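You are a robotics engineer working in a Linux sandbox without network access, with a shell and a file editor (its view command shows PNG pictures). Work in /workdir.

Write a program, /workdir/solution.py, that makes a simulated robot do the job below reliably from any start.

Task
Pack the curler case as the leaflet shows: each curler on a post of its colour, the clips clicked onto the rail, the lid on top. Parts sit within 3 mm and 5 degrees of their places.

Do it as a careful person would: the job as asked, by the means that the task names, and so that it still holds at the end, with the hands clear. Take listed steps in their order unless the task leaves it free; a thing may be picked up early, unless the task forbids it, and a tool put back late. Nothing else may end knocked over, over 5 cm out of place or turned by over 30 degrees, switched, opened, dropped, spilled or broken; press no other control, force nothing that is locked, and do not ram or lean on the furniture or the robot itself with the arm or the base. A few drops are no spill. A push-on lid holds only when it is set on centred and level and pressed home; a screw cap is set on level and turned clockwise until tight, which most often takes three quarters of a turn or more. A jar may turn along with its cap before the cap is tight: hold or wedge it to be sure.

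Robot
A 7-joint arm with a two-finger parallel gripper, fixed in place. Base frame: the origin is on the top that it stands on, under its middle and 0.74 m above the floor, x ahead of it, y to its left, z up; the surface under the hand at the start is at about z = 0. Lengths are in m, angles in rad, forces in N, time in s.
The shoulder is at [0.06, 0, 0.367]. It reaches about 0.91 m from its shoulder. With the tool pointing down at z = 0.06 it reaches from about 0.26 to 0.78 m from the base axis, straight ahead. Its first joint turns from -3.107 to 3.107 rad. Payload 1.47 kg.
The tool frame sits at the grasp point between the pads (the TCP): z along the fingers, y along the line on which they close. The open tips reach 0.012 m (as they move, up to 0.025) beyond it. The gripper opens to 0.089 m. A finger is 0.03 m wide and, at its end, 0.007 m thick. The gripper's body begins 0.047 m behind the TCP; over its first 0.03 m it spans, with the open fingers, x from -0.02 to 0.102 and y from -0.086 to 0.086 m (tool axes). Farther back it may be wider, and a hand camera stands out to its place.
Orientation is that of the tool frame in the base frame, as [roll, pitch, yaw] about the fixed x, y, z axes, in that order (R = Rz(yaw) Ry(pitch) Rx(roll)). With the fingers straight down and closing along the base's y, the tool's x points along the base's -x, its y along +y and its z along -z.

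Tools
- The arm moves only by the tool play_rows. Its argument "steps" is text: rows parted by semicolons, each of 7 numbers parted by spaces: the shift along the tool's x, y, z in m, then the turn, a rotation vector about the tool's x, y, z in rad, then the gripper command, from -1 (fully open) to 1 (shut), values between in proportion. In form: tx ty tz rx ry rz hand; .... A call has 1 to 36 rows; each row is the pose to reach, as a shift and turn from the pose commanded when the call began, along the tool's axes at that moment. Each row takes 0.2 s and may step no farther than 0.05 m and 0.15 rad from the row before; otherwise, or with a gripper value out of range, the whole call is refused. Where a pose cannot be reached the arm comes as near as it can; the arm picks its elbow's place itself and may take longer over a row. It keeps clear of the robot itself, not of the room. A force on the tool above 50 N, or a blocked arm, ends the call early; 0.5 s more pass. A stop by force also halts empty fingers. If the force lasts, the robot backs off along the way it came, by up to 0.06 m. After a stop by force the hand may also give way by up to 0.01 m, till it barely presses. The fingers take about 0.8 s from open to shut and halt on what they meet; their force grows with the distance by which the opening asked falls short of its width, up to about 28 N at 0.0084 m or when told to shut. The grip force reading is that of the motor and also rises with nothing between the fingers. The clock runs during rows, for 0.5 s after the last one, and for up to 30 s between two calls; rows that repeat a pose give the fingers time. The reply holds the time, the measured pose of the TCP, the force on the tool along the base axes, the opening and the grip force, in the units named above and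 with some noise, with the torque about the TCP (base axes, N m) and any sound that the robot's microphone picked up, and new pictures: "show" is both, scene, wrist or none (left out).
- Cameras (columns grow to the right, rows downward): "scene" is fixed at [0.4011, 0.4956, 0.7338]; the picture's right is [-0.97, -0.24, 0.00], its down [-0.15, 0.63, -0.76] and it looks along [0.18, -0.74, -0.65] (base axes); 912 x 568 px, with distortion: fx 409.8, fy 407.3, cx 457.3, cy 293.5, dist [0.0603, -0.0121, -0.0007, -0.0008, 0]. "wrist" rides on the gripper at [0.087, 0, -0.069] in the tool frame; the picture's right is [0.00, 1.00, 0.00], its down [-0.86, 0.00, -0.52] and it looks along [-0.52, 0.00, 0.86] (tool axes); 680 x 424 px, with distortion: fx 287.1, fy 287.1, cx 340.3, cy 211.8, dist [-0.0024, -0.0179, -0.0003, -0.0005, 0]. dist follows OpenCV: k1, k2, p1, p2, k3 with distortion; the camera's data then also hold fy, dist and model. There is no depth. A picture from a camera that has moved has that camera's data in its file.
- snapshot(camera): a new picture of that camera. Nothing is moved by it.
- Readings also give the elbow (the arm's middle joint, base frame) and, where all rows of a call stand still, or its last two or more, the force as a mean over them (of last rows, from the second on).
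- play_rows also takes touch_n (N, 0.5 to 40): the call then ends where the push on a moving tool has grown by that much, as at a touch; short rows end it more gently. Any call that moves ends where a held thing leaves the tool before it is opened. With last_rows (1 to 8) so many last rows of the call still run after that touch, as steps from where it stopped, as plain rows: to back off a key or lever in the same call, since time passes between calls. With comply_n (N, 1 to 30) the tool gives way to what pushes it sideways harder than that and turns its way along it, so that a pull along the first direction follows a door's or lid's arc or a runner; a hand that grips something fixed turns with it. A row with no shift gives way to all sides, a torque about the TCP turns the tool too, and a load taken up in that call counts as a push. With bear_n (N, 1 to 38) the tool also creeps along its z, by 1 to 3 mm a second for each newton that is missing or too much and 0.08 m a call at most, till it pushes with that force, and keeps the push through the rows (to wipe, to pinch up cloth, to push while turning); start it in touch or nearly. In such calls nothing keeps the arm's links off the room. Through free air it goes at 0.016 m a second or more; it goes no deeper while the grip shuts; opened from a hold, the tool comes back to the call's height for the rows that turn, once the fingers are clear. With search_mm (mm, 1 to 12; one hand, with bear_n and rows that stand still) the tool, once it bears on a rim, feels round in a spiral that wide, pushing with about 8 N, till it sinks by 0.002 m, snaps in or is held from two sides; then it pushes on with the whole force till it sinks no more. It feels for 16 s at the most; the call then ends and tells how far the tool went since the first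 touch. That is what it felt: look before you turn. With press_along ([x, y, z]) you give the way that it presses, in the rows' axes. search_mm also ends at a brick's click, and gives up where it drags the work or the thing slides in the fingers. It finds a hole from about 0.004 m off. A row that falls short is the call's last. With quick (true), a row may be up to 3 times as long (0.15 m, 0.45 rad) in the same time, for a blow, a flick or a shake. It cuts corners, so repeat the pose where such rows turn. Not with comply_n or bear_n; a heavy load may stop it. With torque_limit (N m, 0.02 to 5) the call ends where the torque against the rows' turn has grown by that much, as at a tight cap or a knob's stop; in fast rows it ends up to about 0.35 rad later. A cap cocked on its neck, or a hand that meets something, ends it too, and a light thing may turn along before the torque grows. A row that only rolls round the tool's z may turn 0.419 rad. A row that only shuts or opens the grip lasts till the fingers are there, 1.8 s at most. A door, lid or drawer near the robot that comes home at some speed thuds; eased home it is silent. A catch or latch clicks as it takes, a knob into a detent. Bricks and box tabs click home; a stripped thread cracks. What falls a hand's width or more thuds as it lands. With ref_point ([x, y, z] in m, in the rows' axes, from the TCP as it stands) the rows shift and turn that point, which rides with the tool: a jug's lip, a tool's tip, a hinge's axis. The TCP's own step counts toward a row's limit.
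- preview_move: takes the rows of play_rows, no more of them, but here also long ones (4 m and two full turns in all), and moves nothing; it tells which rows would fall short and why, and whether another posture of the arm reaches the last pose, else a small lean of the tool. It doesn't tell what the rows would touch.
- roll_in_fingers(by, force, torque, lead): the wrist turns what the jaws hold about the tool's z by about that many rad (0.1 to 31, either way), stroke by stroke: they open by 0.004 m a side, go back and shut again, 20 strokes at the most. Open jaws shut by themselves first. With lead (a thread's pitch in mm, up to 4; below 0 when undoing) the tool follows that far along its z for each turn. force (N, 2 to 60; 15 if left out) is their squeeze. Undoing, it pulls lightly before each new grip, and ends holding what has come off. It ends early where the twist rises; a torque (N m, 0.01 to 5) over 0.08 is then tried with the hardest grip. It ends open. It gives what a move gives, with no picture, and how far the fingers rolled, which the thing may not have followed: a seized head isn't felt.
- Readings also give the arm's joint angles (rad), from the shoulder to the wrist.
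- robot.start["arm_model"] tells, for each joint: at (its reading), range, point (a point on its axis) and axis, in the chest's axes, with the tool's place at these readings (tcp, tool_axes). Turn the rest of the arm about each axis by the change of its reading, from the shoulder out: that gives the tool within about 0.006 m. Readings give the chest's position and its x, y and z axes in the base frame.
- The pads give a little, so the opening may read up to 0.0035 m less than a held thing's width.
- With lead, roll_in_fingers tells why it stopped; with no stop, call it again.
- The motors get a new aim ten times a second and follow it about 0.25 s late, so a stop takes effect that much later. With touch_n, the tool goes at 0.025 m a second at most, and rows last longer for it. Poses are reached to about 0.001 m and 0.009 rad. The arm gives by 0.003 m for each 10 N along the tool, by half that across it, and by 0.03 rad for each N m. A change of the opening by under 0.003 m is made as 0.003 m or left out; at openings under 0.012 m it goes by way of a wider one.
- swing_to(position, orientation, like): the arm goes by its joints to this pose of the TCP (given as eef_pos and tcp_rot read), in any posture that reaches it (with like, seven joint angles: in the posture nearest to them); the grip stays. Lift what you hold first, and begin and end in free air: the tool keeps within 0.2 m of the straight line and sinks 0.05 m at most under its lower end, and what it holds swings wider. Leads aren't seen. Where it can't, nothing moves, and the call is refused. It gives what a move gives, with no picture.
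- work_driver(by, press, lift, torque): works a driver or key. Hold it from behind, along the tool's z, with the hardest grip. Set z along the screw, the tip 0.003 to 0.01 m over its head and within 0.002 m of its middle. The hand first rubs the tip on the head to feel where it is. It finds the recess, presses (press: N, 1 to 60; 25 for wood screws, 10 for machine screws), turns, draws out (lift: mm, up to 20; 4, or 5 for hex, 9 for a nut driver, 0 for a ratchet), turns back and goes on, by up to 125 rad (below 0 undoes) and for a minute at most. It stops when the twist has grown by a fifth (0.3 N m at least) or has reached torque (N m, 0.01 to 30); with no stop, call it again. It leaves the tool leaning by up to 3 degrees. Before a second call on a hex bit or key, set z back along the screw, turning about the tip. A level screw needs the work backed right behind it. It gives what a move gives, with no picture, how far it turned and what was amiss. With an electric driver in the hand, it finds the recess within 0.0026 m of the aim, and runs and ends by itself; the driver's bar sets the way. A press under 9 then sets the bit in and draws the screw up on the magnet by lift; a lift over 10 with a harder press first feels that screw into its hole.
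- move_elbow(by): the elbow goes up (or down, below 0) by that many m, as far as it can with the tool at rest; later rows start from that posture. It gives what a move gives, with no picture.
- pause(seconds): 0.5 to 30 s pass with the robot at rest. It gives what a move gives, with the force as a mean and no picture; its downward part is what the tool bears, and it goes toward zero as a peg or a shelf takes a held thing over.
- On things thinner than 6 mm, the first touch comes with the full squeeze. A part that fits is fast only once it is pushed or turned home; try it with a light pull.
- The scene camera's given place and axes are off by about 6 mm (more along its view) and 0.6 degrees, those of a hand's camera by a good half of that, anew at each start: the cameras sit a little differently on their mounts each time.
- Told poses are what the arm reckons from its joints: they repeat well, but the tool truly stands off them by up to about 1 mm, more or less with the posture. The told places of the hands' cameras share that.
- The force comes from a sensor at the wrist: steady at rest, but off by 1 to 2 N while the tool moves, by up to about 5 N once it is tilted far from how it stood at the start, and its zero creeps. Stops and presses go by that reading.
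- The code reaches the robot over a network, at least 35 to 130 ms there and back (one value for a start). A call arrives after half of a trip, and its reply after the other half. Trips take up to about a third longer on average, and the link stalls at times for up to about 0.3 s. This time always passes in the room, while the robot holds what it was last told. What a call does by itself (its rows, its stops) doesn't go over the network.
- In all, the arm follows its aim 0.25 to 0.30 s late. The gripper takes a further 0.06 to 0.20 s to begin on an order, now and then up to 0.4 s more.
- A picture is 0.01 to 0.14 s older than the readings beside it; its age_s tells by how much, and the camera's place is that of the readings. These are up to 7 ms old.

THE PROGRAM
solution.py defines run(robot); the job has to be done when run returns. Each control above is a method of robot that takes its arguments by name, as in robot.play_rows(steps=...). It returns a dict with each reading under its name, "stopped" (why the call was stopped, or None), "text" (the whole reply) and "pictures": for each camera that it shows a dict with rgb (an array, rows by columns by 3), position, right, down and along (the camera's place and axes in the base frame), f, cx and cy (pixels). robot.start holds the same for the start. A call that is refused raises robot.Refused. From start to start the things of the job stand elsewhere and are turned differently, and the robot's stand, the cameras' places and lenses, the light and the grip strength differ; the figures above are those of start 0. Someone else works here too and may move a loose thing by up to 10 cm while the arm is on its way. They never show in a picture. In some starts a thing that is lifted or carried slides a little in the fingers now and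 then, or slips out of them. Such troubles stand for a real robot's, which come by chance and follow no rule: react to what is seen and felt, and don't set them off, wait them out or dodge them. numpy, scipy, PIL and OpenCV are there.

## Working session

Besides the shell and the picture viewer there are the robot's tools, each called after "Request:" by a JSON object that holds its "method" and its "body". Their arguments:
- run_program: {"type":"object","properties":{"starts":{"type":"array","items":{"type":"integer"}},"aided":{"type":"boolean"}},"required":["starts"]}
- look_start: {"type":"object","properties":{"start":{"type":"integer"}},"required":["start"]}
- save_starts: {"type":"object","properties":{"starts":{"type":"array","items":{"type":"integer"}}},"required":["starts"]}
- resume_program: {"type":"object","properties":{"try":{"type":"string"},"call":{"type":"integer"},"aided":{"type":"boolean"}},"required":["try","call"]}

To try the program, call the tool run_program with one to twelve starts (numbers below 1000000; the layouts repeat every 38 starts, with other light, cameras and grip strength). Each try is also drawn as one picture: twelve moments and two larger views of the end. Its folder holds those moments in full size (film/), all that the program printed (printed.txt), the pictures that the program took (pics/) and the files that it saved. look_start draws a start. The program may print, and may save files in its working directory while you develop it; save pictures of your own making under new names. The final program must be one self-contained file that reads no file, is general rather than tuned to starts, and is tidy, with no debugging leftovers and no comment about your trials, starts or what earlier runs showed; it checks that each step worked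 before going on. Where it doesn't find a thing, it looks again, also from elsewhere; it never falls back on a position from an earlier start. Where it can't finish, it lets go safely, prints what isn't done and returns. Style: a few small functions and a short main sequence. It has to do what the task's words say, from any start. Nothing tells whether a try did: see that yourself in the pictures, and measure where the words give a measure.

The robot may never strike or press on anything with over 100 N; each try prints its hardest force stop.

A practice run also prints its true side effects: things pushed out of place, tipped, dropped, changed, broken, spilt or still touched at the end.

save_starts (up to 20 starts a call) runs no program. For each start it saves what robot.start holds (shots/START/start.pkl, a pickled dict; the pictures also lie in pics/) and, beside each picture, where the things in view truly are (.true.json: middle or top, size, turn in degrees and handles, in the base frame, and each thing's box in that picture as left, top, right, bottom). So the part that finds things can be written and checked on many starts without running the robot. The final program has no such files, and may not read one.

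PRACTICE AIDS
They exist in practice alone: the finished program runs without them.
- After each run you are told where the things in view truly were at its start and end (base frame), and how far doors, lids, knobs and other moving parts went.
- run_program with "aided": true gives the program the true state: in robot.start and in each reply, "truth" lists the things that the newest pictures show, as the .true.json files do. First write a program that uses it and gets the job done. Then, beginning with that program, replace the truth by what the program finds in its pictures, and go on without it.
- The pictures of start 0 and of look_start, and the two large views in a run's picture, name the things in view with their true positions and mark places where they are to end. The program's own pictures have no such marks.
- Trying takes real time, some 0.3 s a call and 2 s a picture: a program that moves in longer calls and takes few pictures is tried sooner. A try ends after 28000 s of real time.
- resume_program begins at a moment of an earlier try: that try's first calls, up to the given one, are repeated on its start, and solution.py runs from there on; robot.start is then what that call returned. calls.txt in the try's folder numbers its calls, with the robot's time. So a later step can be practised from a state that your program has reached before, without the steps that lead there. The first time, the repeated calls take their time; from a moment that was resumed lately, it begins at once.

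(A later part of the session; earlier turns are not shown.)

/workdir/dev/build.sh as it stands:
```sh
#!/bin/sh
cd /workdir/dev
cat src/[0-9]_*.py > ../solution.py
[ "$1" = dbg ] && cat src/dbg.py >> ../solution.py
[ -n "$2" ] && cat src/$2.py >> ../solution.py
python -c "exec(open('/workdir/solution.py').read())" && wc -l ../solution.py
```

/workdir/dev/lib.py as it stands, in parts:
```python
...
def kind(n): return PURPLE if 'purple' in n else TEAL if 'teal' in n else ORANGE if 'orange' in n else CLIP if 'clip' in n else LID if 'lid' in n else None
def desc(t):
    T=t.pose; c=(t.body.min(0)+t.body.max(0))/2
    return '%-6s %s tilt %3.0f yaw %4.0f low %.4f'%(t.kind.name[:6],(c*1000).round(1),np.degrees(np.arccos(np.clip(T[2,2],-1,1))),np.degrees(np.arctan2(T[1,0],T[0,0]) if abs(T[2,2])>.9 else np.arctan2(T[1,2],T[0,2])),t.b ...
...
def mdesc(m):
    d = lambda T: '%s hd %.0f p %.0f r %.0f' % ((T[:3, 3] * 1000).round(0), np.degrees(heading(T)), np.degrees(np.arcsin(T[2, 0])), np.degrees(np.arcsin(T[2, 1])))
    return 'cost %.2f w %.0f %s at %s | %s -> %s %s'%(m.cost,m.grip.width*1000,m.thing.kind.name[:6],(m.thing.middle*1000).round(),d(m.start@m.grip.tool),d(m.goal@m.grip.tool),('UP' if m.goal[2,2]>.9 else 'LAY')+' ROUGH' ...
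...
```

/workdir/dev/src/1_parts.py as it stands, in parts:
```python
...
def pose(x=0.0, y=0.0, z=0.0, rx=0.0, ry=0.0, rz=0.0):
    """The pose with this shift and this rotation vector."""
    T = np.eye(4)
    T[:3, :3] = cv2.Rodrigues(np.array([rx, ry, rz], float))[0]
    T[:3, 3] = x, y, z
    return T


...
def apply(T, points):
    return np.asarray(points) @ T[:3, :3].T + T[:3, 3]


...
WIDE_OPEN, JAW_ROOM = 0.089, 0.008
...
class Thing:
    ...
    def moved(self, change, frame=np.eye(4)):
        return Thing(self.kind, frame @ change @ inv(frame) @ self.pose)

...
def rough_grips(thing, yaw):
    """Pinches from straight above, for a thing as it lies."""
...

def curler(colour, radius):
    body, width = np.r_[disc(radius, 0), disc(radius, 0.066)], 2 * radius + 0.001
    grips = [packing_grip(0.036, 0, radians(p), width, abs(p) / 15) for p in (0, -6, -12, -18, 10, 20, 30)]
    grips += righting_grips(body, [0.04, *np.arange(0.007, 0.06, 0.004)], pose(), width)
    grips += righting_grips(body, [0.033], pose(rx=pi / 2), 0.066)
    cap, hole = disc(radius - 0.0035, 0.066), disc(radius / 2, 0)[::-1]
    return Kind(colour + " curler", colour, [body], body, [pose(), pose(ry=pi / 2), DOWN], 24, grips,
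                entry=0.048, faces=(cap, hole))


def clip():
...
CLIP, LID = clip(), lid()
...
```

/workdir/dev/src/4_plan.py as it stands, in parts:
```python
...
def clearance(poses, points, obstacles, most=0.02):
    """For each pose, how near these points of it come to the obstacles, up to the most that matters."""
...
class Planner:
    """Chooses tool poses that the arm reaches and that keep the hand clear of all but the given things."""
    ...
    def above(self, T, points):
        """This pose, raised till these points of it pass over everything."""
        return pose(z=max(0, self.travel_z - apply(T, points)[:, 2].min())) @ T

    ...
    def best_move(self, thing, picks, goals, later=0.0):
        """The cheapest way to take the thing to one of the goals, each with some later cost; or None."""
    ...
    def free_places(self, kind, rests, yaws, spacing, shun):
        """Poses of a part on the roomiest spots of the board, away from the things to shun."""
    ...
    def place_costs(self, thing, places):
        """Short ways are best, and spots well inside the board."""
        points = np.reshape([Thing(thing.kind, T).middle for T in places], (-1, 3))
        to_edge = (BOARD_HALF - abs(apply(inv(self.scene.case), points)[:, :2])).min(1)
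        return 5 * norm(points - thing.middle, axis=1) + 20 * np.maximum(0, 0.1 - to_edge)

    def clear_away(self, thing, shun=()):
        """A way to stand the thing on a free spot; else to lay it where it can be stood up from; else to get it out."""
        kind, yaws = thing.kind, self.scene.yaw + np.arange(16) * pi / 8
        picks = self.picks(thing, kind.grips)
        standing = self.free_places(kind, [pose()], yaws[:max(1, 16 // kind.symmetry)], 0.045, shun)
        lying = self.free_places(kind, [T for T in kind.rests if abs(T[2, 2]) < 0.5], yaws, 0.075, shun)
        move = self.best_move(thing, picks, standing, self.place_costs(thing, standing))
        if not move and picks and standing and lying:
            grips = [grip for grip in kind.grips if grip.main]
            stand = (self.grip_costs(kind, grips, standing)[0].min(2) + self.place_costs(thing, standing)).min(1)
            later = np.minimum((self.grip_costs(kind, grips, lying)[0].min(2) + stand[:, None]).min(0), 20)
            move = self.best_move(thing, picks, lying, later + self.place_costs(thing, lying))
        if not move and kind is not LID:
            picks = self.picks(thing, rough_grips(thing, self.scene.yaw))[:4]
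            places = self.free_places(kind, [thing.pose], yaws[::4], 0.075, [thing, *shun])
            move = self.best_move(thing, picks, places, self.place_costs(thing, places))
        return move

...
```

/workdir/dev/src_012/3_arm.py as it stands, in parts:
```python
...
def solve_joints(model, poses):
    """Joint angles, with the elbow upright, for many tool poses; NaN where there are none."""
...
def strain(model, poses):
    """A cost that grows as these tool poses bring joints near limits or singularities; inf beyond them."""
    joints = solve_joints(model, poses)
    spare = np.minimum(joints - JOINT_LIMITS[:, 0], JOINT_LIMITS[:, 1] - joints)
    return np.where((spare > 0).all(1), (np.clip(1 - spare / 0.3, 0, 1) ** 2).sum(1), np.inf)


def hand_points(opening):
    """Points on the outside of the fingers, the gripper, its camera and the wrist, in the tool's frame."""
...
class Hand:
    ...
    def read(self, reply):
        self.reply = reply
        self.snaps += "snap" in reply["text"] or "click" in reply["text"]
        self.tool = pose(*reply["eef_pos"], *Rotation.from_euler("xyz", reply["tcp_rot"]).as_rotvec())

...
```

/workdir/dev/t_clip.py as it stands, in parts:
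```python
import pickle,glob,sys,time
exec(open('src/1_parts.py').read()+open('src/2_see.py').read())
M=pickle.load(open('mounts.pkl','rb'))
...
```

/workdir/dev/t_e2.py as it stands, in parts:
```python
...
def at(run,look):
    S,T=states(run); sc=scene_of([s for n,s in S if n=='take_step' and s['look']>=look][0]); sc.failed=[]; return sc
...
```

```bash
cd /workdir/dev/src; cat 5_job.py; cat dbg.py drop.py; cat ../lib.py ../t_e2.py ../summ.sh
```

```text
# ---------------------------------------------------------------- the job

TOUCH, PULL, PATIENCE = 6, 4.5, 36
SURVEY_STATIONS = [[(x * side, 0, side * pi / 2) for side in (1, -1) for x in (-0.22, 0, 0.22)],
                   [(x * side, 0.13 * side, side * pi / 2) for side in (1, -1) for x in (-0.33, -0.11, 0.11, 0.33)]]


def look_at(hand, scene, point, distance, yaw, pitch=0.0):
    hand.travel(Planner(hand, scene).view_pose(point, distance, yaw, pitch))
    return hand.look()


def look_round(hand, scene, point, distance=0.12, pitches=(0.0,)):
    """Close views of a point from three sides."""
    bearing = split(pose(*point))[0]
    turns = np.array([-1.75, 0, 1.75]) * (-1 if split(hand.aim)[3] > 0 else 1)
    return [look_at(hand, scene, point, distance, bearing + turn, pitch if turn else -pitch)
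            for turn, pitch in product(turns, pitches)]


def find_case(hand):
    """Sweep the table for the case, then measure its pose and the camera's mount from close by."""
    hand.glide(pose(z=max(0, 0.38 - hand.tool[2, 3])) @ hand.aim)
    for distance, bearing in product((0.40, 0.52, 0.32), (0, -0.7, 0.7, -1.4, 1.4)):
        hand.swing(join(bearing, distance, 0, 0) @ pose(ry=0.4))
        case = spot_case(hand.look())
        if case is not None:
            try:
                views = look_round(hand, Scene(case), apply(case, (-0.018, 0, 0)), 0.135, (0.0, 0.42))
                hand.mount, case = calibrate(views, case)
                return Scene(case)
            except Trouble:
                hand.glide(pose(z=0.2) @ hand.aim)
    raise Trouble("the case is not to be seen")


def survey(hand, scene):
    """Map the loose parts afresh from above, then look closely at those that are not as they were."""
    hand.set_jaws(WIDE_OPEN)
    before, views = scene.loose, []
    for stations in SURVEY_STATIONS:
        views += [look_at(hand, scene, apply(scene.case, (x, y, -FLOOR_HEIGHT)), 0.25, scene.yaw + turn, 0.2)
                  for x, y, turn in stations]
        scene.loose = []
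        scene.scan(views)
        scene.review(views)
        if not any(scene.missing(kind) for kind in KINDS):
            break
    changed = [thing for thing in scene.loose if not any(map(thing.resembles, before))]
    unchanged = [next(filter(thing.resembles, before)) for thing in scene.loose if thing not in changed]
    while changed:
        point = min(changed, key=lambda thing: (thing.upright, norm(thing.middle - hand.tool[:3, 3]))).middle
        views += look_round(hand, scene, point)
        changed = [thing for thing in changed if norm(thing.middle - point) > (0.11 if thing.upright else 0.04)]
    scene.loose = unchanged
    scene.scan(views)
    for thing in list(scene.loose):
        if thing.kind is not CLIP and scene.fills_slot(thing, 0.0025):
            scene.loose.remove(thing)
            scene.packed.append(thing)
    scene.just_surveyed = True


def backed_off(T, height):
    """The tool's pose so much higher, on a line that keeps a part between the jaws."""
    way = np.array([0, 0, 1]) - T[2, 1] * T[:3, 1]
    return pose(*way * height / way[2]) @ T


def pick_up(hand, scene, planner, move):
    """Come down on the thing, checking on the way that it is still there, and grip it. Gives its pose in the hand."""
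    thing, grip, to_start = move.thing, move.grip, inv(move.thing.pose) @ move.start
    points = hand_points(grip.width + JAW_ROOM)
    hand.set_jaws(grip.width + JAW_ROOM)
    over = thing.body[:, 2].max() + 0.01 - apply(move.start @ grip.tool, points)[:, 2].min()
    hand.travel(planner.above(backed_off(move.start @ grip.tool, over), points))
    for _ in range(2):
        view = hand.look()
        seen = scene.recheck(thing, view) if planner.in_sight(thing, view) and not scene.in_tray(thing) else thing
        pick = seen.pose @ to_start @ grip.tool
        hand.move(backed_off(pick, over), touch_n=TOUCH)
    hand.move(pick, touch_n=TOUCH)
    hand.set_jaws(0)
    if not hand.holding or not grip.rough and abs(hand.reply["finger_gap"] - grip.width) > 0.004:
        raise Trouble(f"the jaws did not close on the {thing.kind.name} as they should")
    centred = numbers(inv(hand.tool) @ pick) * (1, 0, 1, 0, 1, 0)
    return pose(*centred) @ inv(grip.tool)


def comes_loose(hand):
    """Whether what is held follows a light pull."""
    stopped = hand.glide(backed_off(hand.aim, 0.008), pace=0.002, touch_n=PULL)
    if not hand.holding:
        raise Trouble("the part slipped from the jaws")
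    return not stopped


def check_hold(hand, scene, thing, held):
    """The thing's pose in the hand, allowing for any slide or swing that a picture shows."""
    if not hand.holding:
        raise Trouble(f"the {thing.kind.name} slipped from the jaws")
    view, seen = hand.look(), Thing(thing.kind, hand.tool @ held)
    match = scene.match(thing.kind.colour, [view], but=thing, screens=[seen.coloured])
    pads = pose(*apply(hand.tool, (0, 0, 0.01)), rz=heading(hand.tool))
    for freedoms, gain in (((2,), 1.03), ((2, 4), 1.08)):
        slid = match.refine(seen, freedoms, FINE_STEPS, pads)
        if match.score(slid) > gain * match.score(seen) and slid.middle[2] < seen.middle[2] + 0.0005:
            seen = slid
    if not match.fits(seen):
        raise Trouble(f"the {thing.kind.name} is askew in the jaws")
    return inv(hand.tool) @ seen.pose


def seat(hand, scene, move, held):
    """Ease the held part into its place in the case, feeling for it if it catches, and press it home."""
    def miss():
        return (hand.tool @ held - move.goal)[:3, 3]

    kind, snaps = move.thing.kind, hand.snaps
    for feel in (False, True):
        if feel:
            hand.bear(9, 1, search_mm=5)
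        hand.bear(9, min(7, 2 + miss()[2] / 0.016))
        if miss()[2] > 0.0025 or not hand.holding:
            held = check_hold(hand, scene, move.thing, held)
        if miss()[2] < 0.0035:
            break
    if miss()[2] >= 0.0035 or norm(miss()[:2]) > 0.007:
        raise Trouble(f"the {kind.name} does not go into its place")
    for force in kind.presses:
        if hand.snaps == snaps and hand.holding:
            hand.bear(force, 1.2)
    if kind is CLIP and hand.snaps == snaps:
        hand.bear(1, 1.2)
        if comes_loose(hand):
            raise Trouble("the clip did not click")


def deliver(hand, scene, planner, move, held):
    """Take the held thing to its goal. If that fails while it is held, put it back where it came from."""
    def over(T):
        return planner.above(T, np.r_[hand_points(move.grip.width), apply(held, kind.body)])

    def lower(goal, height):
        hand.travel(over(goal @ inv(held)))
        hand.glide(pose(z=height) @ goal @ inv(held), touch_n=TOUCH)

    def set_down(goal):
        lower(goal, 0.005)
        hand.bear(3, 1.6)

    kind = move.thing.kind
    try:
        hand.move(over(hand.aim), pace=0.015)
        hand.travel(over(move.goal @ inv(held)))
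        if not move.grip.rough:
            held = check_hold(hand, scene, move.thing, held)
        if scene.fills_slot(Thing(kind, move.goal), 0.001):
            lower(move.goal, kind.entry)
            seat(hand, scene, move, held)
        else:
            set_down(move.goal)
    except Trouble:
        if hand.holding:
            hand.bear(1, 1.2)
            hand.glide(over(hand.aim), pace=0.015)
            set_down(move.start)
        raise


def let_go(hand, planner):
    """Take the load off, open the jaws and rise clear."""
    if hand.holding:
        hand.bear(1, 1.2, comply_n=1.5)
        hand.set_jaws(hand.reply["finger_gap"] + JAW_ROOM)
    hand.glide(backed_off(hand.aim, 0.03), pace=0.01)
    hand.glide(planner.above(hand.aim, hand_points(hand.opening)))


def carry_out(hand, scene, move):
    """Make a move. Gives the thing as it is left: one that is fast stays where it is."""
    planner = Planner(hand, scene, [move.thing])
    try:
        held = pick_up(hand, scene, planner, move)
        if not comes_loose(hand):
            return move.thing
        deliver(hand, scene, planner, move, held)
        return Thing(move.thing.kind, move.goal)
    except Trouble:
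        scene.failed += [move.start @ move.grip.tool, move.goal @ move.grip.tool]
        raise
    finally:
        scene.forget(move.thing)
        scene.just_surveyed = False
        let_go(hand, planner)


def confirm(hand, scene, things, views):
    """Strike off the packed things that are not seen in their places, even at a closer look."""
    for thing in things:
        if not (views and scene.shows(thing, views) or scene.shows(thing, look_round(hand, scene, thing.middle))):
            scene.packed.remove(thing)
            raise Trouble(f"a {thing.kind.name} is not in its place")


def take_step(hand, scene):
    """Make one move toward filling the next open slot, and check it."""
    kind, slot = scene.open_slots()[0]
    if kind is LID and not any(map(scene.in_tray, scene.loose)):
        curlers = [thing for thing in scene.packed if thing.kind is not CLIP]
        confirm(hand, scene, curlers, look_round(hand, scene, scene.case[:3, 3], 0.18))
    thing = carry_out(hand, scene, choose_move(hand, scene, kind, slot))
    if not scene.fills_slot(thing, 0.006):
        scene.scan(look_round(hand, scene, thing.middle))
        return
    scene.packed.append(thing)
    if thing.kind is not CLIP:      # a clip has been heard or felt to be fast
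        confirm(hand, scene, [thing], [] if thing.kind is LID else [hand.look()])


def pack(hand, scene):
    """Fill the slots in their order. After any trouble, look at everything afresh."""
    stale, most_packed, patience = True, 0, PATIENCE
    while scene.open_slots() and patience > 0:
        try:
            if stale:
                survey(hand, scene)
            stale = False
            take_step(hand, scene)
        except Trouble as trouble:
            print(f"Looking again: {trouble}")
            stale = True
        patience = PATIENCE if len(scene.packed) > most_packed else patience - (4 if stale else 1)
        most_packed = max(most_packed, len(scene.packed))


def run(robot):
    hand = Hand(robot)
    try:
        scene = find_case(hand)
    except Trouble as trouble:
        print(f"Nothing is packed: {trouble}")
        return
    pack(hand, scene)
    left = [kind.name for kind, _ in scene.open_slots()]
    print("Not packed: " + ", ".join(left) if left else "The case is packed.")


# ======== debug wrapper
import pickle, time, traceback, sys
np.set_printoptions(suppress=True, linewidth=200)
_L = None; _truth = [None]; _n = [0]; _calls = [0]
def log(*a):
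    global _L
    if _L is None: _L = open('log.txt', 'w')
    print(*a, file=_L, flush=True)
def _kind(n): return PURPLE if 'purple' in n else TEAL if 'teal' in n else ORANGE if 'orange' in n else CLIP if 'clip' in n else LID if 'lid' in n else None
def _centre(t):
    b = t.kind.body; return apply(t.pose, (b.min(0) + b.max(0)) / 2)
def _desc(t):
    T = t.pose; c = _centre(t)
    s = '%-6s %s tilt %.1f yaw %.1f' % (t.kind.name[:6], (c * 1000).round(1), np.degrees(np.arccos(np.clip(T[2, 2], -1, 1))), np.degrees(np.arctan2(T[1, 0], T[0, 0]) if abs(T[2, 2]) > .9 else np.arctan2(T[1, 2], T[0, 2])))
    tr = [x for x in _truth[0] or [] if _kind(x['name']) is t.kind]
    if tr:
        x = min(tr, key=lambda x: norm(c - x['centre']))
        s += '  ERR %s true tilt %s yaw %s' % (((c - x['centre']) * 1000).round(1), x['tilt'], x['yaw'])
    return s
def _patch(owner, name, after):
    g = globals(); f = g[name] if owner is None else getattr(owner, name)
    def w(*a, **k):
        t0 = time.process_time()
        try: r = f(*a, **k)
        except Trouble as e:
            log('!!', name, 'Trouble:', e); raise
        after(r, time.process_time() - t0, *a, **k); return r
    if owner is None: g[name] = w
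    else: setattr(owner, name, w)
def _look(self):
    r = self.robot.snapshot(camera="wrist"); _truth[0] = r.get('truth'); _n[0] += 1; _calls[0] += 1; _T[_n[0]] = _truth[0]
    log('  look', _n[0]); v = View(r["pictures"]["wrist"], self.mount); v.n = _n[0]; return v
Hand.look = _look
_STD = ('time', 'eef_pos', 'tcp_rot', 'ft_force', 'moment', 'finger_gap', 'grasp_force', 'joint angles', 'elbow', 'chest position', 'chest axes')
def _call(r, dt, h, control, **k):
    _calls[0] += 1; R = h.reply; st = k.pop('steps', None)
    extra = [l for l in R['text'].split('\n') if l.split(':')[0] not in _STD and not l.startswith('joints allow')]
    log('    c%d t%.0f' % (_calls[0], R['time']), 'swing' if st is None else 'r%d' % (st.count(';') + 1), {a: b for a, b in k.items() if a.endswith(('_n', 'mm'))} or '', (np.array(R['eef_pos']) * 1000).round(1), 'F', R['ft_force'], 'gap', R['finger_gap'], 'j', np.round(R['joint angles'][2:], 2), ' | '.join(extra))
_patch(Hand, 'call', _call)
_patch(None, 'calibrate', lambda r, dt, *a: log('CAL mount', (numbers(r[0]) * 1000).round(2).tolist(), 'case', (numbers(r[1]) * 1000).round(2).tolist()))
_patch(Scene, 'scan', lambda r, dt, s, v: log('SCAN %.0fs views' % dt, [x.n for x in v], 'missing', [s.missing(k) for k in KINDS], ''.join('\n      ' + _desc(t) for t in s.loose)))
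_patch(Scene, 'recheck', lambda r, dt, s, t, v: log('  RECHECK', _desc(r), 'shift %.1f' % (1000 * norm(r.middle - t.middle))))
def _conf(r, dt, s, t, views):
    m = s.match(t.kind.colour, views, but=t); f = m.refine(t, (0, 1, 2) if len(views) > 1 else (0, 1), FINE_STEPS); vv = m.tally(f); n, a, ar = (vv > 0).sum(), (vv == -1).sum(), len(vv)
    log('  SHOWS', r, _desc(t), 'seen', ((f.middle - t.middle) * 1000).round(1), 'q %.2f/%.2f' % (n / max(ar, 1), a / max(ar, 1)))
_patch(Scene, 'shows', _conf)
def _mv(m, dt, h, s, k, slot):
    d = lambda T: '%s hd %.0f p %.0f r %.0f' % ((T[:3, 3] * 1000).round(0), np.degrees(heading(T)), np.degrees(np.arcsin(T[2, 0])), np.degrees(np.arcsin(T[2, 1])))
    log('MOVE %.0fs #%d cost %.2f w %.0f' % (dt, len(s.packed), m.cost, m.grip.width * 1000), _desc(m.thing), '\n    ', d(m.start @ m.grip.tool), '->', d(m.goal @ m.grip.tool), 'pack' if norm(m.goal[:3, 3] - slot[:3, 3]) < .001 else 'LAY ROUGH' if m.grip.rough else 'STAND' if m.goal[2, 2] > .9 else 'LAY')
_patch(None, 'choose_move', _mv)
_patch(None, 'check_hold', lambda r, dt, h, s, t, held: log('  HOLD', _desc(Thing(t.kind, h.tool @ r)), 'slide', (numbers(inv(held) @ r) * 1000).round(1)))
_patch(None, 'seat', lambda r, dt, h, s, m, held: log('  SEAT off', (numbers(inv(m.goal) @ h.tool @ held) * 1000).round(1)))
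for _f in ('pick_up', 'take_step', 'survey', 'deliver'): _patch(None, _f, lambda *a, **k: None)

_k = [0]
def _keep(name):
    f = globals()[name]
    def w(hand, scene, *a):
        st = dict(case=scene.case, mount=hand.mount, packed=[(t.kind.name, t.pose) for t in scene.packed], loose=[(t.kind.name, t.pose) for t in scene.loose], look=_n[0], tool=hand.tool, failed=list(scene.failed), call=_calls[0])
        if name == 'check_hold': st.update(thing=(a[0].kind.name, a[0].pose), held=a[1])
        _S.append((name, st)); pickle.dump((_S, _T), open('states.pkl', 'wb'))
        try: return f(hand, scene, *a)
        finally: pickle.dump((_S, _T), open('states.pkl', 'wb'))
    globals()[name] = w
_S = []; _T = {}
for _f in ('check_hold', 'survey', 'take_step'): _keep(_f)


# ======== practice only: let go of things on purpose, to exercise the recovery
import random
_deliver0 = deliver; _R = [None]; _drops = []; _PLAN = None
_ODDS = {PURPLE: .06, TEAL: .06, ORANGE: .06, CLIP: .25, LID: 1}
def deliver(hand, scene, planner, move, held):
    if _R[0] is None: _R[0] = random.Random(int(abs(hand.mount[:3, 3]).sum() * 1e6))
    R = _R[0]; kind = move.thing.kind
    if (R.random() > _ODDS[kind] or len(_drops) >= 6 or _drops.count(kind) >= 2) if _PLAN is None else not (_PLAN and _PLAN[0][0] is kind and scene.fills_slot(Thing(kind, move.goal), .001)):
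        return _deliver0(hand, scene, planner, move, held)
    _drops.append(kind)
    over = lambda T: planner.above(T, np.r_[hand_points(move.grip.width), apply(held, kind.body)])
    hand.move(over(hand.aim), pace=0.015)
    a, b = split(hand.aim), split(over(move.goal @ inv(held)))
    n = int(max(norm(join(*a)[:3, 3] - join(*b)[:3, 3]) / .03, np.hypot(abs(a - b)[0] + abs(a - b)[3], norm((a - b)[4:])) / .12)) + 1
    path = [join(*r) for r in np.linspace(a, b, n + 1)[1:]] + [join(*b)] * 3
    k = int((R.uniform(.0, 1.05) if _PLAN is None else _PLAN.pop(0)[1]) * n); path = path[:k + 3]
    while len(path) > 22:
        hand.play(path[:15]); path = path[15:]; k -= 15
    cmd = 1 - 2 * (move.grip.width + .008) / WIDE_OPEN
    rows = [np.r_[numbers(inv(hand.aim) @ T), 1 if i < k else cmd] for i, T in enumerate(path)]
    hand.call(hand.robot.play_rows, steps=";".join(" ".join(f"{v:.5f}" for v in row) for row in rows))
    hand.aim = hand.tool; hand.set_jaws(0)
    log('!! INJECTED drop of', kind.name, 'at %.2f of the way' % (k / n))
    raise Trouble('injected drop')
import pickle,glob,sys,time,os
H=os.path.dirname(os.path.abspath(__file__))
exec(''.join(open(f).read() for f in sorted(glob.glob(H+'/src/[0-9]_*.py'))))
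np.set_printoptions(suppress=True,linewidth=170)
def load(f): return pickle.load(open(f'{H}/../runs/{f}.pkl','rb'))
def kind(n): return PURPLE if 'purple' in n else TEAL if 'teal' in n else ORANGE if 'orange' in n else CLIP if 'clip' in n else LID if 'lid' in n else None
def desc(t):
    T=t.pose; c=(t.body.min(0)+t.body.max(0))/2
    return '%-6s %s tilt %3.0f yaw %4.0f low %.4f'%(t.kind.name[:6],(c*1000).round(1),np.degrees(np.arccos(np.clip(T[2,2],-1,1))),np.degrees(np.arctan2(T[1,0],T[0,0]) if abs(T[2,2])>.9 else np.arctan2(T[1,2],T[0,2])),t.body[:,2].min())
def draw(v,pic,things):
    im=cv2.undistort(np.ascontiguousarray(pic["rgb"]), v.K, np.array(pic['dist']))[...,::-1].copy()
    for t in things:
        for p in t.kind.pieces+list(t.kind.faces):
            cv2.polylines(im,[cv2.convexHull(np.int32(v.project(apply(t.pose,p))*16))],True,(0,255,255),1,cv2.LINE_AA,4)
    return im
def mont(ims,n):
    ims=list(ims)
    while len(ims)%n: ims.append(ims[0]*0)
    cv2.imwrite(H+'/m.png',np.vstack([np.hstack(ims[i:i+n]) for i in range(0,len(ims),n)]))
import json
def picfile(run,n): return sorted(glob.glob(f'{H}/../runs/{run}/pics/*_wrist.png'),key=lambda f:int(os.path.basename(f).split('_')[0]))[n]
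def pic(run,n):
    f=picfile(run,n); d=json.load(open(f[:-4]+'.json')); d['rgb']=cv2.imread(f)[...,::-1]; return d

BYNAME={k.name:k for k in KINDS}
def states(run): return pickle.load(open(f'{H}/../runs/{run}/states.pkl','rb'))
def scene_of(st):
    sc=Scene(st['case']); sc.packed=[Thing(BYNAME[n],T) for n,T in st['packed']]; sc.loose=[Thing(BYNAME[n],T) for n,T in st['loose']]; sc.failed=list(st['failed']); return sc
def err(t,truth):
    b=t.kind.body; c=apply(t.pose,(b.min(0)+b.max(0))/2); tr=[x for x in truth if kind(x['name']) is t.kind]
    if not tr: return '?'
    x=min(tr,key=lambda x:norm(c-x['centre']))
    return 'ERR %s true tilt %s yaw %s'%(((c-x['centre'])*1000).round(1),x['tilt'],x['yaw'])
class FakeHand:
    model=pickle.load(open(H+'/../shots/2/start.pkl','rb'))['arm_model']
def mdesc(m):
    d = lambda T: '%s hd %.0f p %.0f r %.0f' % ((T[:3, 3] * 1000).round(0), np.degrees(heading(T)), np.degrees(np.arcsin(T[2, 0])), np.degrees(np.arcsin(T[2, 1])))
    return 'cost %.2f w %.0f %s at %s | %s -> %s %s'%(m.cost,m.grip.width*1000,m.thing.kind.name[:6],(m.thing.middle*1000).round(),d(m.start@m.grip.tool),d(m.goal@m.grip.tool),('UP' if m.goal[2,2]>.9 else 'LAY')+' ROUGH'*m.grip.rough)
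def play_out(sc,limit=30,verbose=True,until=None):
    """run the planner with perfect execution; returns number of extra moves or None"""
    extra=0
    while sc.open_slots() and limit:
        limit-=1; k,slot=sc.open_slots()[0]; t0=time.time()
        try: m=choose_move(FakeHand,sc,k,slot)
        except Trouble as e:
            if verbose: print('   TROUBLE',e,'%.0fs'%(time.time()-t0))
            return None
        sc.forget(m.thing); t=Thing(m.thing.kind,m.goal); packs=sc.fills_slot(t,.001); (sc.packed if packs else sc.loose).append(t); extra+=not packs
        if verbose and (not packs or verbose>1): print('  %.0fs'%(time.time()-t0),mdesc(m))
        if until and until(sc): return extra
    return extra if limit else None
from lib import *
def at(run,look):
    S,T=states(run); sc=scene_of([s for n,s in S if n=='take_step' and s['look']>=look][0]); sc.failed=[]; return sc
if __name__=='__main__':
  a=sys.argv[1:]
  for run,look in zip(a[::2],a[1::2]):
    print(run,look); print('  extra',play_out(at(run,int(look))))
#!/bin/sh
# short summary of the logs of runs
cd /workdir/runs
for d in "$@"; do echo "== $d"; grep -n '!!\|stopped\|SHOWS False\|STAND\|LAY\|heard: [^s]\|search_mm\|HOLD.*slide.*[1-9]' $d/log.txt | grep -v 'no way there\|take_step\|!! deliver' | sed 's/mean force: [^|]*//; s/; the commanded pose is now the measured one//; s/ j \[[^]]*\]//' | cut -c1-200; done
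```

```bash
cd /workdir/dev; cat > t_l.py <<'E'
from lib import *
from t_e2 import at
sc=at('016_start22',138)
for t in sc.loose: print(desc(t))
lid_=[t for t in sc.loose if t.kind is LID][0]
print(np.round(inv(sc.case)@lid_.pose,3))
P=Planner(FakeHand,sc,[lid_])
picks=P.picks(lid_,LID.grips)
print(len(picks))
for g in LID.grips:
    for tn in LID.like_turns:
        T=lid_.pose@tn@g.tool
        print(np.round(T[2,:3],2),'room',clearance([T],hand_points(g.width+JAW_ROOM),P.obstacles),'strain',strain(P.model,[T,P.above(T,apply(inv(g.tool),LID.body))]), np.round(solve_joints(P.model,[T])[0],2))
yaws=sc.yaw+np.arange(16)*pi/8
st=P.free_places(LID,[pose()],yaws[:8],.045,())
print(len(st),[np.round(T[:3,3],3) for T in st][::8])
E
python t_l.py; time python t_e2.py 016_start21 34; grep -n "look 13[0-9]" -A3 ../runs/016_start22/log.txt | cut -c1-200 | tail -40
```

```text
lid    [ 538.  -239.7   93.5] tilt  40 yaw  -44 low 0.0120
[[ 0.023  0.769 -0.639 -0.07 ]
 [-1.     0.016 -0.016  0.003]
 [-0.002  0.639  0.769  0.018]
 [ 0.     0.     0.     1.   ]]
0
[-0.   -0.64 -0.77] room [0.02] strain [inf inf] [nan nan nan nan nan nan nan]
[ 0.    0.64 -0.77] room [0.02] strain [inf inf] [nan nan nan nan nan nan nan]
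[ 0.11 -0.64 -0.76] room [0.02] strain [inf inf] [nan nan nan nan nan nan nan]
[ 0.11  0.64 -0.76] room [0.02] strain [inf inf] [nan nan nan nan nan nan nan]
[-0.11 -0.64 -0.76] room [0.02] strain [inf inf] [nan nan nan nan nan nan nan]
[-0.11  0.64 -0.76] room [0.02] strain [inf inf] [nan nan nan nan nan nan nan]
[ 0.21 -0.64 -0.74] room [0.02] strain [inf inf] [-0.66  1.39  0.    0.39  0.38  2.   -1.32]
[ 0.21  0.64 -0.74] room [0.02] strain [inf inf] [nan nan nan nan nan nan nan]
[-0.21 -0.64 -0.74] room [0.02] strain [inf inf] [nan nan nan nan nan nan nan]
[-0.21  0.64 -0.74] room [0.02] strain [inf inf] [-0.66  1.39  0.    0.39  0.38  2.    1.82]
[ 0.31 -0.64 -0.7 ] room [0.02] strain [0.13264001        inf] [-0.71  1.21  0.    0.74  0.47  1.83 -1.39]
[ 0.31  0.64 -0.7 ] room [0.02] strain [inf inf] [nan nan nan nan nan nan nan]
[-0.31 -0.64 -0.7 ] room [0.02] strain [inf inf] [nan nan nan nan nan nan nan]
[-0.31  0.64 -0.7 ] room [0.02] strain [0.12664494        inf] [-0.71  1.21  0.    0.74  0.47  1.83  1.75]
12 [array([0.329, 0.01 , 0.012]), array([ 0.617, -0.352,  0.012])]
016_start21 34
  extra 0
758:  look 130
759-    c540 t1080 r15  [219.7  41.7 241.2] F [0.4, -0.5, 0.6] gap 0.0889 j [0.48 2.85 0.13 1.35 2.58] mean force: [0.04, -0.47, 0.54]
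760-    c541 t1081 swing  [219.4  41.7 282.2] F [0.2, -0.5, 0.6] gap 0.0889 j [-0.01  2.76 -0.14  1.5   2.84] 
761-    c542 t1083 r4  [219.1  41.7 241.2] F [0.2, -0.5, 0.5] gap 0.0889 j [-0.    2.85 -0.13  1.35  2.86] mean force: [0.46, -0.47, 0.31]
762:  look 131
763-    c544 t1088 r22  [285.2 101.9 254.1] F [0.5, 0.2, 0.5] gap 0.0889 j [-0.6   2.92 -0.56  1.08  0.67] 
764-    c545 t1090 r7  [298.5 120.1 256.9] F [0.4, 0.0, 0.4] gap 0.0889 j [-0.73  2.93 -0.72  1.03  0.2 ] mean force: [0.48, -0.02, 0.5]
765-    c546 t1092 swing  [298.2 119.5 296.8] F [0.5, 0.2, 0.9] gap 0.0889 j [ 0.    2.89  0.09  0.98 -0.41] 
--
767:  look 132
768-    c549 t1097 r12  [452.7 -36.9 256.7] F [0.4, 0.2, 0.4] gap 0.0889 j [-0.44  2.54  0.08  0.72 -0.99] mean force: [0.64, 0.03, 0.52]
769-    c550 t1098 swing  [452.8 -36.6 297.2] F [0.5, 0.1, 0.4] gap 0.0889 j [ 0.01  2.47  0.22  0.86 -1.09] 
770-    c551 t1099 r4  [452.7 -37.2 257.3] F [0.4, 0.2, 0.4] gap 0.0889 j [ 0.01  2.53  0.25  0.74 -1.12] mean force: [0.66, 0.21, 0.44]
771:  look 133
772-    c553 t1102 r10  [ 607.3 -193.1  257.5] F [0.4, 0.4, 0.4] gap 0.0889 j [-0.1   1.77  0.28  0.93 -1.34] mean force: [0.87, 0.05, 0.42]
773:  look 134
774-    c555 t1105 r8  [ 700.9 -340.4  242.6] F [0.3, 0.4, 0.0] gap 0.0889 j [-0.12  1.25  0.5   0.88 -1.09] mean force: [0.64, -0.06, 0.28]
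775:  look 135
776-SCAN 1s views [122, 123, 124, 125, 126, 127, 128, 129, 130, 131, 132, 133, 134, 135] missing [0, 0, 1, 0, 0] 
777-      lid    [ 542.4 -245.1   99.3] tilt 37.5 yaw -44.2  ERR [-0.6 -2.1 -0.7] true tilt 39 yaw -134.0
778-    c557 t1109 r12  [ 559.2 -260.6  250. ] F [0.4, 0.0, 0.7] gap 0.0889 j [-0.11  1.77  0.05  0.99 -1.78] mean force: [0.06, 0.04, 0.56]
779:  look 136
780-    c559 t1114 r17  [ 559.6 -261.3  250.2] F [0.6, -0.1, 0.5] gap 0.0889 j [-0.35  1.77  0.16  1.   -0.1 ] mean force: [0.56, 0.0, 0.53]
781-    c560 t1115 swing  [ 559.4 -261.3  290.1] F [0.7, 0.1, 0.6] gap 0.0889 j [-0.01  1.71  0.    1.09  0.  ] 
782-    c561 t1116 r4  [ 558.9 -261.   249.6] F [0.4, 0.1, 0.6] gap 0.0889 j [-0.01  1.77  0.    0.99  0.  ] mean force: [0.59, -0.12, 0.2]
783:  look 137
784-    c563 t1120 r17  [ 558.8 -261.2  249.4] F [0.5, 0.2, 0.6] gap 0.0889 j [-0.28  1.77  0.13  0.99  1.66] mean force: [0.41, 0.13, 0.49]
785:  look 138
786-SCAN 2s views [122, 123, 124, 125, 126, 127, 128, 129, 130, 131, 132, 133, 134, 135, 136, 137, 138] missing [0, 1, 1, 0, 0] 
787-      lid    [ 542.2 -243.7  100.5] tilt 39.7 yaw -43.8  ERR [-0.8 -0.7  0.5] true tilt 39 yaw -134.0
788-!! choose_move Trouble: no teal curler is to be seen
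--
792:  look 139
793-    c568 t1128 r10  [ 508.5 -136.8  257.4] F [0.5, -0.1, 0.6] gap 0.0889 j [-0.36  2.05 -0.13  1.05  2.19] mean force: [0.15, 0.08, 0.6]
794-    c569 t1129 swing  [ 508.3 -136.5  297.3] F [0.1, -0.3, 0.3] gap 0.0889 j [-0.02  1.99 -0.18  1.16  2.22] 
795-    c570 t1130 r4  [ 508.6 -136.6  257.3] F [0.1, -0.2, 0.6] gap 0.0889 j [-0.03  2.05 -0.19  1.05  2.24] mean force: [0.48, -0.09, 0.29]
real	0m5.910s
user	0m7.220s
sys	0m0.079s
```

```bash
cd /workdir/dev; python - <<'E'
import re
p='src/4_plan.py'; s=open(p).read()
s=s.replace('''        if not move and kind is not LID:
            picks = self.picks(thing, rough_grips(thing, self.scene.yaw))[:4]
''','''        if not move and kind is LID:
            picks = self.picks(half_righted(thing), kind.grips)
            move = self.best_move(thing, picks, standing, self.place_costs(thing, standing))
        elif not move:
            picks = self.picks(thing, rough_grips(thing, self.scene.yaw))[:4]
''')
open(p,'w').write(s)
p='src/1_parts.py'; s=open(p).read()
s=s.replace('''def curler(colour, radius):''','''def half_righted(thing):
    """A leaning lid as it will stand once jaws that lean less have closed on its handle."""
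    lean, handle = np.clip(np.arcsin(thing.pose[2, 1]), -0.35, 0.35), thing.kind.pieces[0].mean(0)
    return thing.moved(pose(z=0.012 * abs(lean), rx=-lean), thing.pose @ pose(*handle))


def curler(colour, radius):''')
open(p,'w').write(s)
E
cat >> t_l.py <<'E'
h=half_righted(lid_); print(desc(h), h.middle-lid_.middle)
m=P.clear_away(lid_); print(mdesc(m) if m else None)
E
python t_l.py | tail -3
```

```text
12 [array([0.329, 0.01 , 0.012]), array([ 0.617, -0.352,  0.012])]
lid    [ 550.3 -251.5   88.6] tilt  20 yaw   46 low 0.0249 [ 0.00193662 -0.00185857  0.00323036]
cost 3.96 w 14 lid at [ 560. -261.  130.] | [ 566. -267.  151.] hd 46 p -0 r -20 -> [ 617. -352.  117.] hd 45 p 0 r 0 UP
```

```bash
cd /workdir/dev; sed -i 's/_ODDS = {PURPLE: .06, TEAL: .06, ORANGE: .06, CLIP: .25, LID: 1}/_ODDS = {PURPLE: .0, TEAL: .0, ORANGE: .0, CLIP: .3, LID: 1}/' src/drop.py; ./build.sh dbg drop
```

```text
1229 ../solution.py
```

Request:
{"method": "run_program", "body": {"starts": [23,24,25,26], "aided": true}}

```text
start 23: the program ran to its end; ended at 2198 s after 1039 calls; force stops 0; side effects: curler clip1 on the floor; picture: runs/017_start23/film.png
truly, at the start (base frame, m): large purple curler middle [0.339, 0.114, 0.045], turned 135.0 degrees; large purple curler middle [0.384, -0.033, 0.045], turned 135.0 degrees; large purple curler middle [0.285, -0.036, 0.045], turned 135.0 degrees; medium teal curler middle [0.435, 0.018, 0.045], turned 135.0 degrees; medium teal curler middle [0.288, 0.063, 0.045], turned 135.0 degrees; medium teal curler middle [0.333, -0.084, 0.045], turned 135.0 degrees; small orange curler middle [0.387, 0.066, 0.045], turned 135.0 degrees; small orange curler middle [0.336, 0.015, 0.045], turned 135.0 degrees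; small orange curler middle [0.237, 0.012, 0.045], turned 135.0 degrees; curler case lid middle [0.614, -0.373, 0.06], turned 135.0 degrees; pink curler clip middle [0.778, -0.311, 0.031], turned 135.0 degrees; pink curler clip middle [0.737, -0.27, 0.031], turned 135.0 degrees; pink curler clip middle [0.696, -0.229, 0.031], turned 135.0 degrees; pink curler clip middle [0.655, -0.188, 0.031], turned 135.0 degrees; curler case middle [0.474, -0.17, 0.051], turned 135.0 degrees; roller case work board middle [0.474, -0.17, 0.009], turned 135.0 degrees
truly, at the end (base frame, m): large purple curler middle [0.452, -0.215, 0.079], turned 91.0 degrees; large purple curler middle [0.487, -0.251, 0.079], turned 168.0 degrees; large purple curler middle [0.416, -0.18, 0.079], turned 122.0 degrees; medium teal curler middle [0.522, -0.216, 0.079], turned -170.0 degrees; medium teal curler middle [0.452, -0.145, 0.079], turned 146.0 degrees; medium teal curler middle [0.487, -0.18, 0.079], turned -166.0 degrees; small orange curler middle [0.555, -0.184, 0.079], turned 147.0 degrees; small orange curler middle [0.519, -0.148, 0.079], turned 172.0 degrees; small orange curler middle [0.484, -0.112, 0.079], turned 177.0 degrees; curler case lid middle [0.614, -0.373, 0.06], turned 135.0 degrees; pink curler clip middle [0.407, -0.127, 0.074], turned -45.0 degrees; pink curler clip middle [0.383, -0.151, 0.074], turned 135.0 degrees; pink curler clip middle [0.432, -0.103, 0.074], turned 135.0 degrees; curler case middle [0.473, -0.169, 0.051], turned 135.0 degrees; roller case work board middle [0.474, -0.169, 0.009], turned 135.0 degrees
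Looking again: stopped in row 10: the held thing left the tool; the commanded pose is now the measured one
Looking again: stopped in row 2: the force on the tool changed by as much as was asked; the commanded pose now lies on the row's line, as far along as the tool got
Looking again: stopped in row 3: the force on the tool changed by as much as was asked; the commanded pose now lies on the row's line, as far along as the tool got
Looking again: stopped in row 3: the force on the tool changed by as much as was asked; the commanded pose now lies on the row's line, as far along as the tool got
Looking again: injected drop
Looking again: injected drop
Looking again: no clip is to be seen
Looking again: no clip is to be seen
Looking again: no clip is to be seen
Looking again: no clip is to be seen
Looking again: no clip is to be seen
Looking again: no clip is to be seen
Looking again: no clip is to be seen
Looking again: no clip is to be seen
Looking again: no clip is to be seen
Not packed: clip, lid

start 24: the program ran to its end; ended at 2164 s after 1066 calls; force stops 0; side effects: none; picture: runs/017_start24/film.png
truly, at the start (base frame, m): large purple curler middle [0.339, 0.114, 0.045], turned 135.0 degrees; large purple curler middle [0.384, -0.033, 0.045], turned 135.0 degrees; large purple curler middle [0.285, -0.036, 0.045], turned 135.0 degrees; medium teal curler middle [0.435, 0.018, 0.045], turned 135.0 degrees; medium teal curler middle [0.288, 0.063, 0.045], turned 135.0 degrees; medium teal curler middle [0.333, -0.084, 0.045], turned 135.0 degrees; small orange curler middle [0.387, 0.066, 0.045], turned 135.0 degrees; small orange curler middle [0.336, 0.015, 0.045], turned 135.0 degrees; small orange curler middle [0.237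, 0.012, 0.045], turned 135.0 degrees; curler case lid middle [0.614, -0.373, 0.06], turned 135.0 degrees; pink curler clip middle [0.778, -0.311, 0.031], turned 135.0 degrees; pink curler clip middle [0.737, -0.27, 0.031], turned 135.0 degrees; pink curler clip middle [0.696, -0.229, 0.031], turned 135.0 degrees; pink curler clip middle [0.655, -0.188, 0.031], turned 135.0 degrees; curler case middle [0.474, -0.17, 0.051], turned 135.0 degrees; roller case work board middle [0.474, -0.17, 0.009], turned 135.0 degrees
truly, at the end (base frame, m): large purple curler middle [0.452, -0.215, 0.079], turned -75.0 degrees; large purple curler middle [0.487, -0.251, 0.079], turned 100.0 degrees; large purple curler middle [0.416, -0.18, 0.079], turned 155.0 degrees; medium teal curler middle [0.523, -0.215, 0.079], turned -167.0 degrees; medium teal curler middle [0.452, -0.146, 0.079], turned 134.0 degrees; medium teal curler middle [0.487, -0.18, 0.079], turned -161.0 degrees; small orange curler middle [0.555, -0.184, 0.079], turned 145.0 degrees; small orange curler middle [0.519, -0.148, 0.079], turned 85.0 degrees; small orange curler middle [0.484, -0.112, 0.079], turned -89.0 degrees; curler case lid middle [0.472, -0.169, 0.094], turned 135.0 degrees; pink curler clip middle [0.456, -0.079, 0.074], turned -45.0 degrees; pink curler clip middle [0.431, -0.103, 0.074], turned 135.0 degrees; pink curler clip middle [0.383, -0.151, 0.074], turned 135.0 degrees; pink curler clip middle [0.407, -0.127, 0.074], turned 135.0 degrees; curler case middle [0.473, -0.169, 0.051], turned 135.0 degrees; roller case work board middle [0.474, -0.17, 0.009], turned 135.0 degrees
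Looking again: the purple curler is no longer where it was
Looking again: stopped in row 4: the held thing left the tool; the commanded pose is now the measured one
Looking again: stopped in row 8: the held thing left the tool; the commanded pose is now the measured one
Looking again: stopped in row 8: the held thing left the tool; the commanded pose is now the measured one
Looking again: stopped in row 2: the force on the tool changed by as much as was asked; the commanded pose now lies on the row's line, as far along as the tool got
Looking again: stopped in row 2: the force on the tool changed by as much as was asked; the commanded pose now lies on the row's line, as far along as the tool got
Looking again: stopped in row 6: the held thing left the tool; the commanded pose is now the measured one
Looking again: injected drop
Looking again: injected drop
Looking again: injected drop
The case is packed.

start 25: the program ran to its end; ended at 889 s after 453 calls; force stops 0; side effects: none; picture: runs/017_start25/film.png
truly, at the start (base frame, m): large purple curler middle [0.339, 0.114, 0.045], turned 135.0 degrees; large purple curler middle [0.384, -0.033, 0.045], turned 135.0 degrees; large purple curler middle [0.285, -0.036, 0.045], turned 135.0 degrees; medium teal curler middle [0.435, 0.018, 0.045], turned 135.0 degrees; medium teal curler middle [0.288, 0.063, 0.045], turned 135.0 degrees; medium teal curler middle [0.333, -0.084, 0.045], turned 135.0 degrees; small orange curler middle [0.387, 0.066, 0.045], turned 135.0 degrees; small orange curler middle [0.336, 0.015, 0.045], turned 135.0 degrees; small orange curler middle [0.237, 0.012, 0.045], turned 135.0 degrees; curler case lid middle [0.614, -0.373, 0.06], turned 135.0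 degrees; pink curler clip middle [0.778, -0.311, 0.031], turned 135.0 degrees; pink curler clip middle [0.737, -0.27, 0.031], turned 135.0 degrees; pink curler clip middle [0.696, -0.229, 0.031], turned 135.0 degrees; pink curler clip middle [0.655, -0.188, 0.031], turned 135.0 degrees; curler case middle [0.474, -0.17, 0.051], turned 135.0 degrees; roller case work board middle [0.474, -0.17, 0.009], turned 135.0 degrees
truly, at the end (base frame, m): large purple curler middle [0.452, -0.216, 0.079], turned 97.0 degrees; large purple curler middle [0.488, -0.251, 0.079], turned 127.0 degrees; large purple curler middle [0.417, -0.181, 0.079], turned 99.0 degrees; medium teal curler middle [0.523, -0.216, 0.079], turned 157.0 degrees; medium teal curler middle [0.453, -0.146, 0.079], turned 148.0 degrees; medium teal curler middle [0.487, -0.181, 0.079], turned -173.0 degrees; small orange curler middle [0.555, -0.183, 0.079], turned 146.0 degrees; small orange curler middle [0.52, -0.148, 0.079], turned 175.0 degrees; small orange curler middle [0.485, -0.113, 0.079], turned 180.0 degrees; curler case lid middle [0.644, -0.342, 0.06], turned 134.0 degrees; pink curler clip middle [0.778, -0.311, 0.031], turned 135.0 degrees; pink curler clip middle [0.737, -0.27, 0.031], turned 135.0 degrees; pink curler clip middle [0.423, -0.144, 0.065], turned 176.0 degrees; pink curler clip middle [0.655, -0.188, 0.031], turned 135.0 degrees; curler case middle [0.474, -0.169, 0.051], turned 135.0 degrees; roller case work board middle [0.474, -0.17, 0.009], turned 135.0 degrees
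Looking again: injected drop
Looking again: the clip cannot be gripped where it lies
Looking again: the clip cannot be gripped where it lies
Looking again: the clip cannot be gripped where it lies
Looking again: the clip cannot be gripped where it lies
Looking again: the clip cannot be gripped where it lies
Looking again: the clip cannot be gripped where it lies
Looking again: the clip cannot be gripped where it lies
Looking again: the clip cannot be gripped where it lies
Not packed: clip, clip, clip, clip, lid

start 26: the program ran to its end; ended at 1268 s after 641 calls; force stops 0; side effects: none; picture: runs/017_start26/film.png
truly, at the start (base frame, m): large purple curler middle [0.339, 0.114, 0.045], turned 135.0 degrees; large purple curler middle [0.384, -0.033, 0.045], turned 135.0 degrees; large purple curler middle [0.285, -0.036, 0.045], turned 135.0 degrees; medium teal curler middle [0.435, 0.018, 0.045], turned 135.0 degrees; medium teal curler middle [0.288, 0.063, 0.045], turned 135.0 degrees; medium teal curler middle [0.333, -0.084, 0.045], turned 135.0 degrees; small orange curler middle [0.387, 0.066, 0.045], turned 135.0 degrees; small orange curler middle [0.336, 0.015, 0.045], turned 135.0 degrees; small orange curler middle [0.237, 0.012, 0.045], turned 135.0 degrees; curler case lid middle [0.614, -0.373, 0.06], turned 135.0 degrees; pink curler clip middle [0.778, -0.311, 0.031], turned 135.0 degrees; pink curler clip middle [0.737, -0.27, 0.031], turned 135.0 degrees; pink curler clip middle [0.696, -0.229, 0.031], turned 135.0 degrees; pink curler clip middle [0.655, -0.188, 0.031], turned 135.0 degrees; curler case middle [0.474, -0.17, 0.051], turned 135.0 degrees
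truly, at the end (base frame, m): large purple curler middle [0.321, -0.053, 0.045], turned 102.0 degrees; large purple curler middle [0.488, -0.251, 0.079], turned 124.0 degrees; large purple curler middle [0.417, -0.181, 0.079], turned 126.0 degrees; medium teal curler middle [0.523, -0.216, 0.079], turned 110.0 degrees; medium teal curler middle [0.388, -0.014, 0.045], turned 154.0 degrees; medium teal curler middle [0.661, -0.249, 0.045], turned -134.0 degrees; small orange curler middle [0.555, -0.184, 0.079], turned 146.0 degrees; small orange curler middle [0.52, -0.148, 0.079], turned 180.0 degrees; small orange curler middle [0.485, -0.113, 0.079], turned 179.0 degrees; curler case lid middle [0.614, -0.373, 0.06], turned 135.0 degrees; pink curler clip middle [0.778, -0.311, 0.031], turned 135.0 degrees; pink curler clip middle [0.737, -0.27, 0.031], turned 135.0 degrees; pink curler clip middle [0.458, -0.177, 0.065], turned -169.0 degrees; pink curler clip middle [0.655, -0.188, 0.031], turned 135.0 degrees; curler case middle [0.474, -0.17, 0.051], turned 135.0 degrees; roller case work board middle [0.474, -0.17, 0.009], turned 135.0 degrees
Looking again: injected drop
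Looking again: stopped in row 2: the force on the tool changed by as much as was asked; the commanded pose now lies on the row's line, as far along as the tool got
Looking again: stopped in row 2: the force on the tool changed by as much as was asked; the commanded pose now lies on the row's line, as far along as the tool got
Looking again: stopped in row 2: the force on the tool changed by as much as was asked; the commanded pose now lies on the row's line, as far along as the tool got
Looking again: stopped in row 1: the force on the tool changed by as much as was asked; the commanded pose now lies on the row's line, as far along as the tool got
Looking again: stopped in row 2: the force on the tool changed by as much as was asked; the commanded pose now lies on the row's line, as far along as the tool got
Looking again: stopped in row 1: the force on the tool changed by as much as was asked; the commanded pose now lies on the row's line, as far along as the tool got
Looking again: stopped in row 2: the force on the tool changed by as much as was asked; the commanded pose now lies on the row's line, as far along as the tool got
Looking again: stopped in row 3: the force on the tool changed by as much as was asked; the commanded pose now lies on the row's line, as far along as the tool got
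Not packed: purple curler, teal curler, teal curler, clip, clip, clip, clip, lid
```

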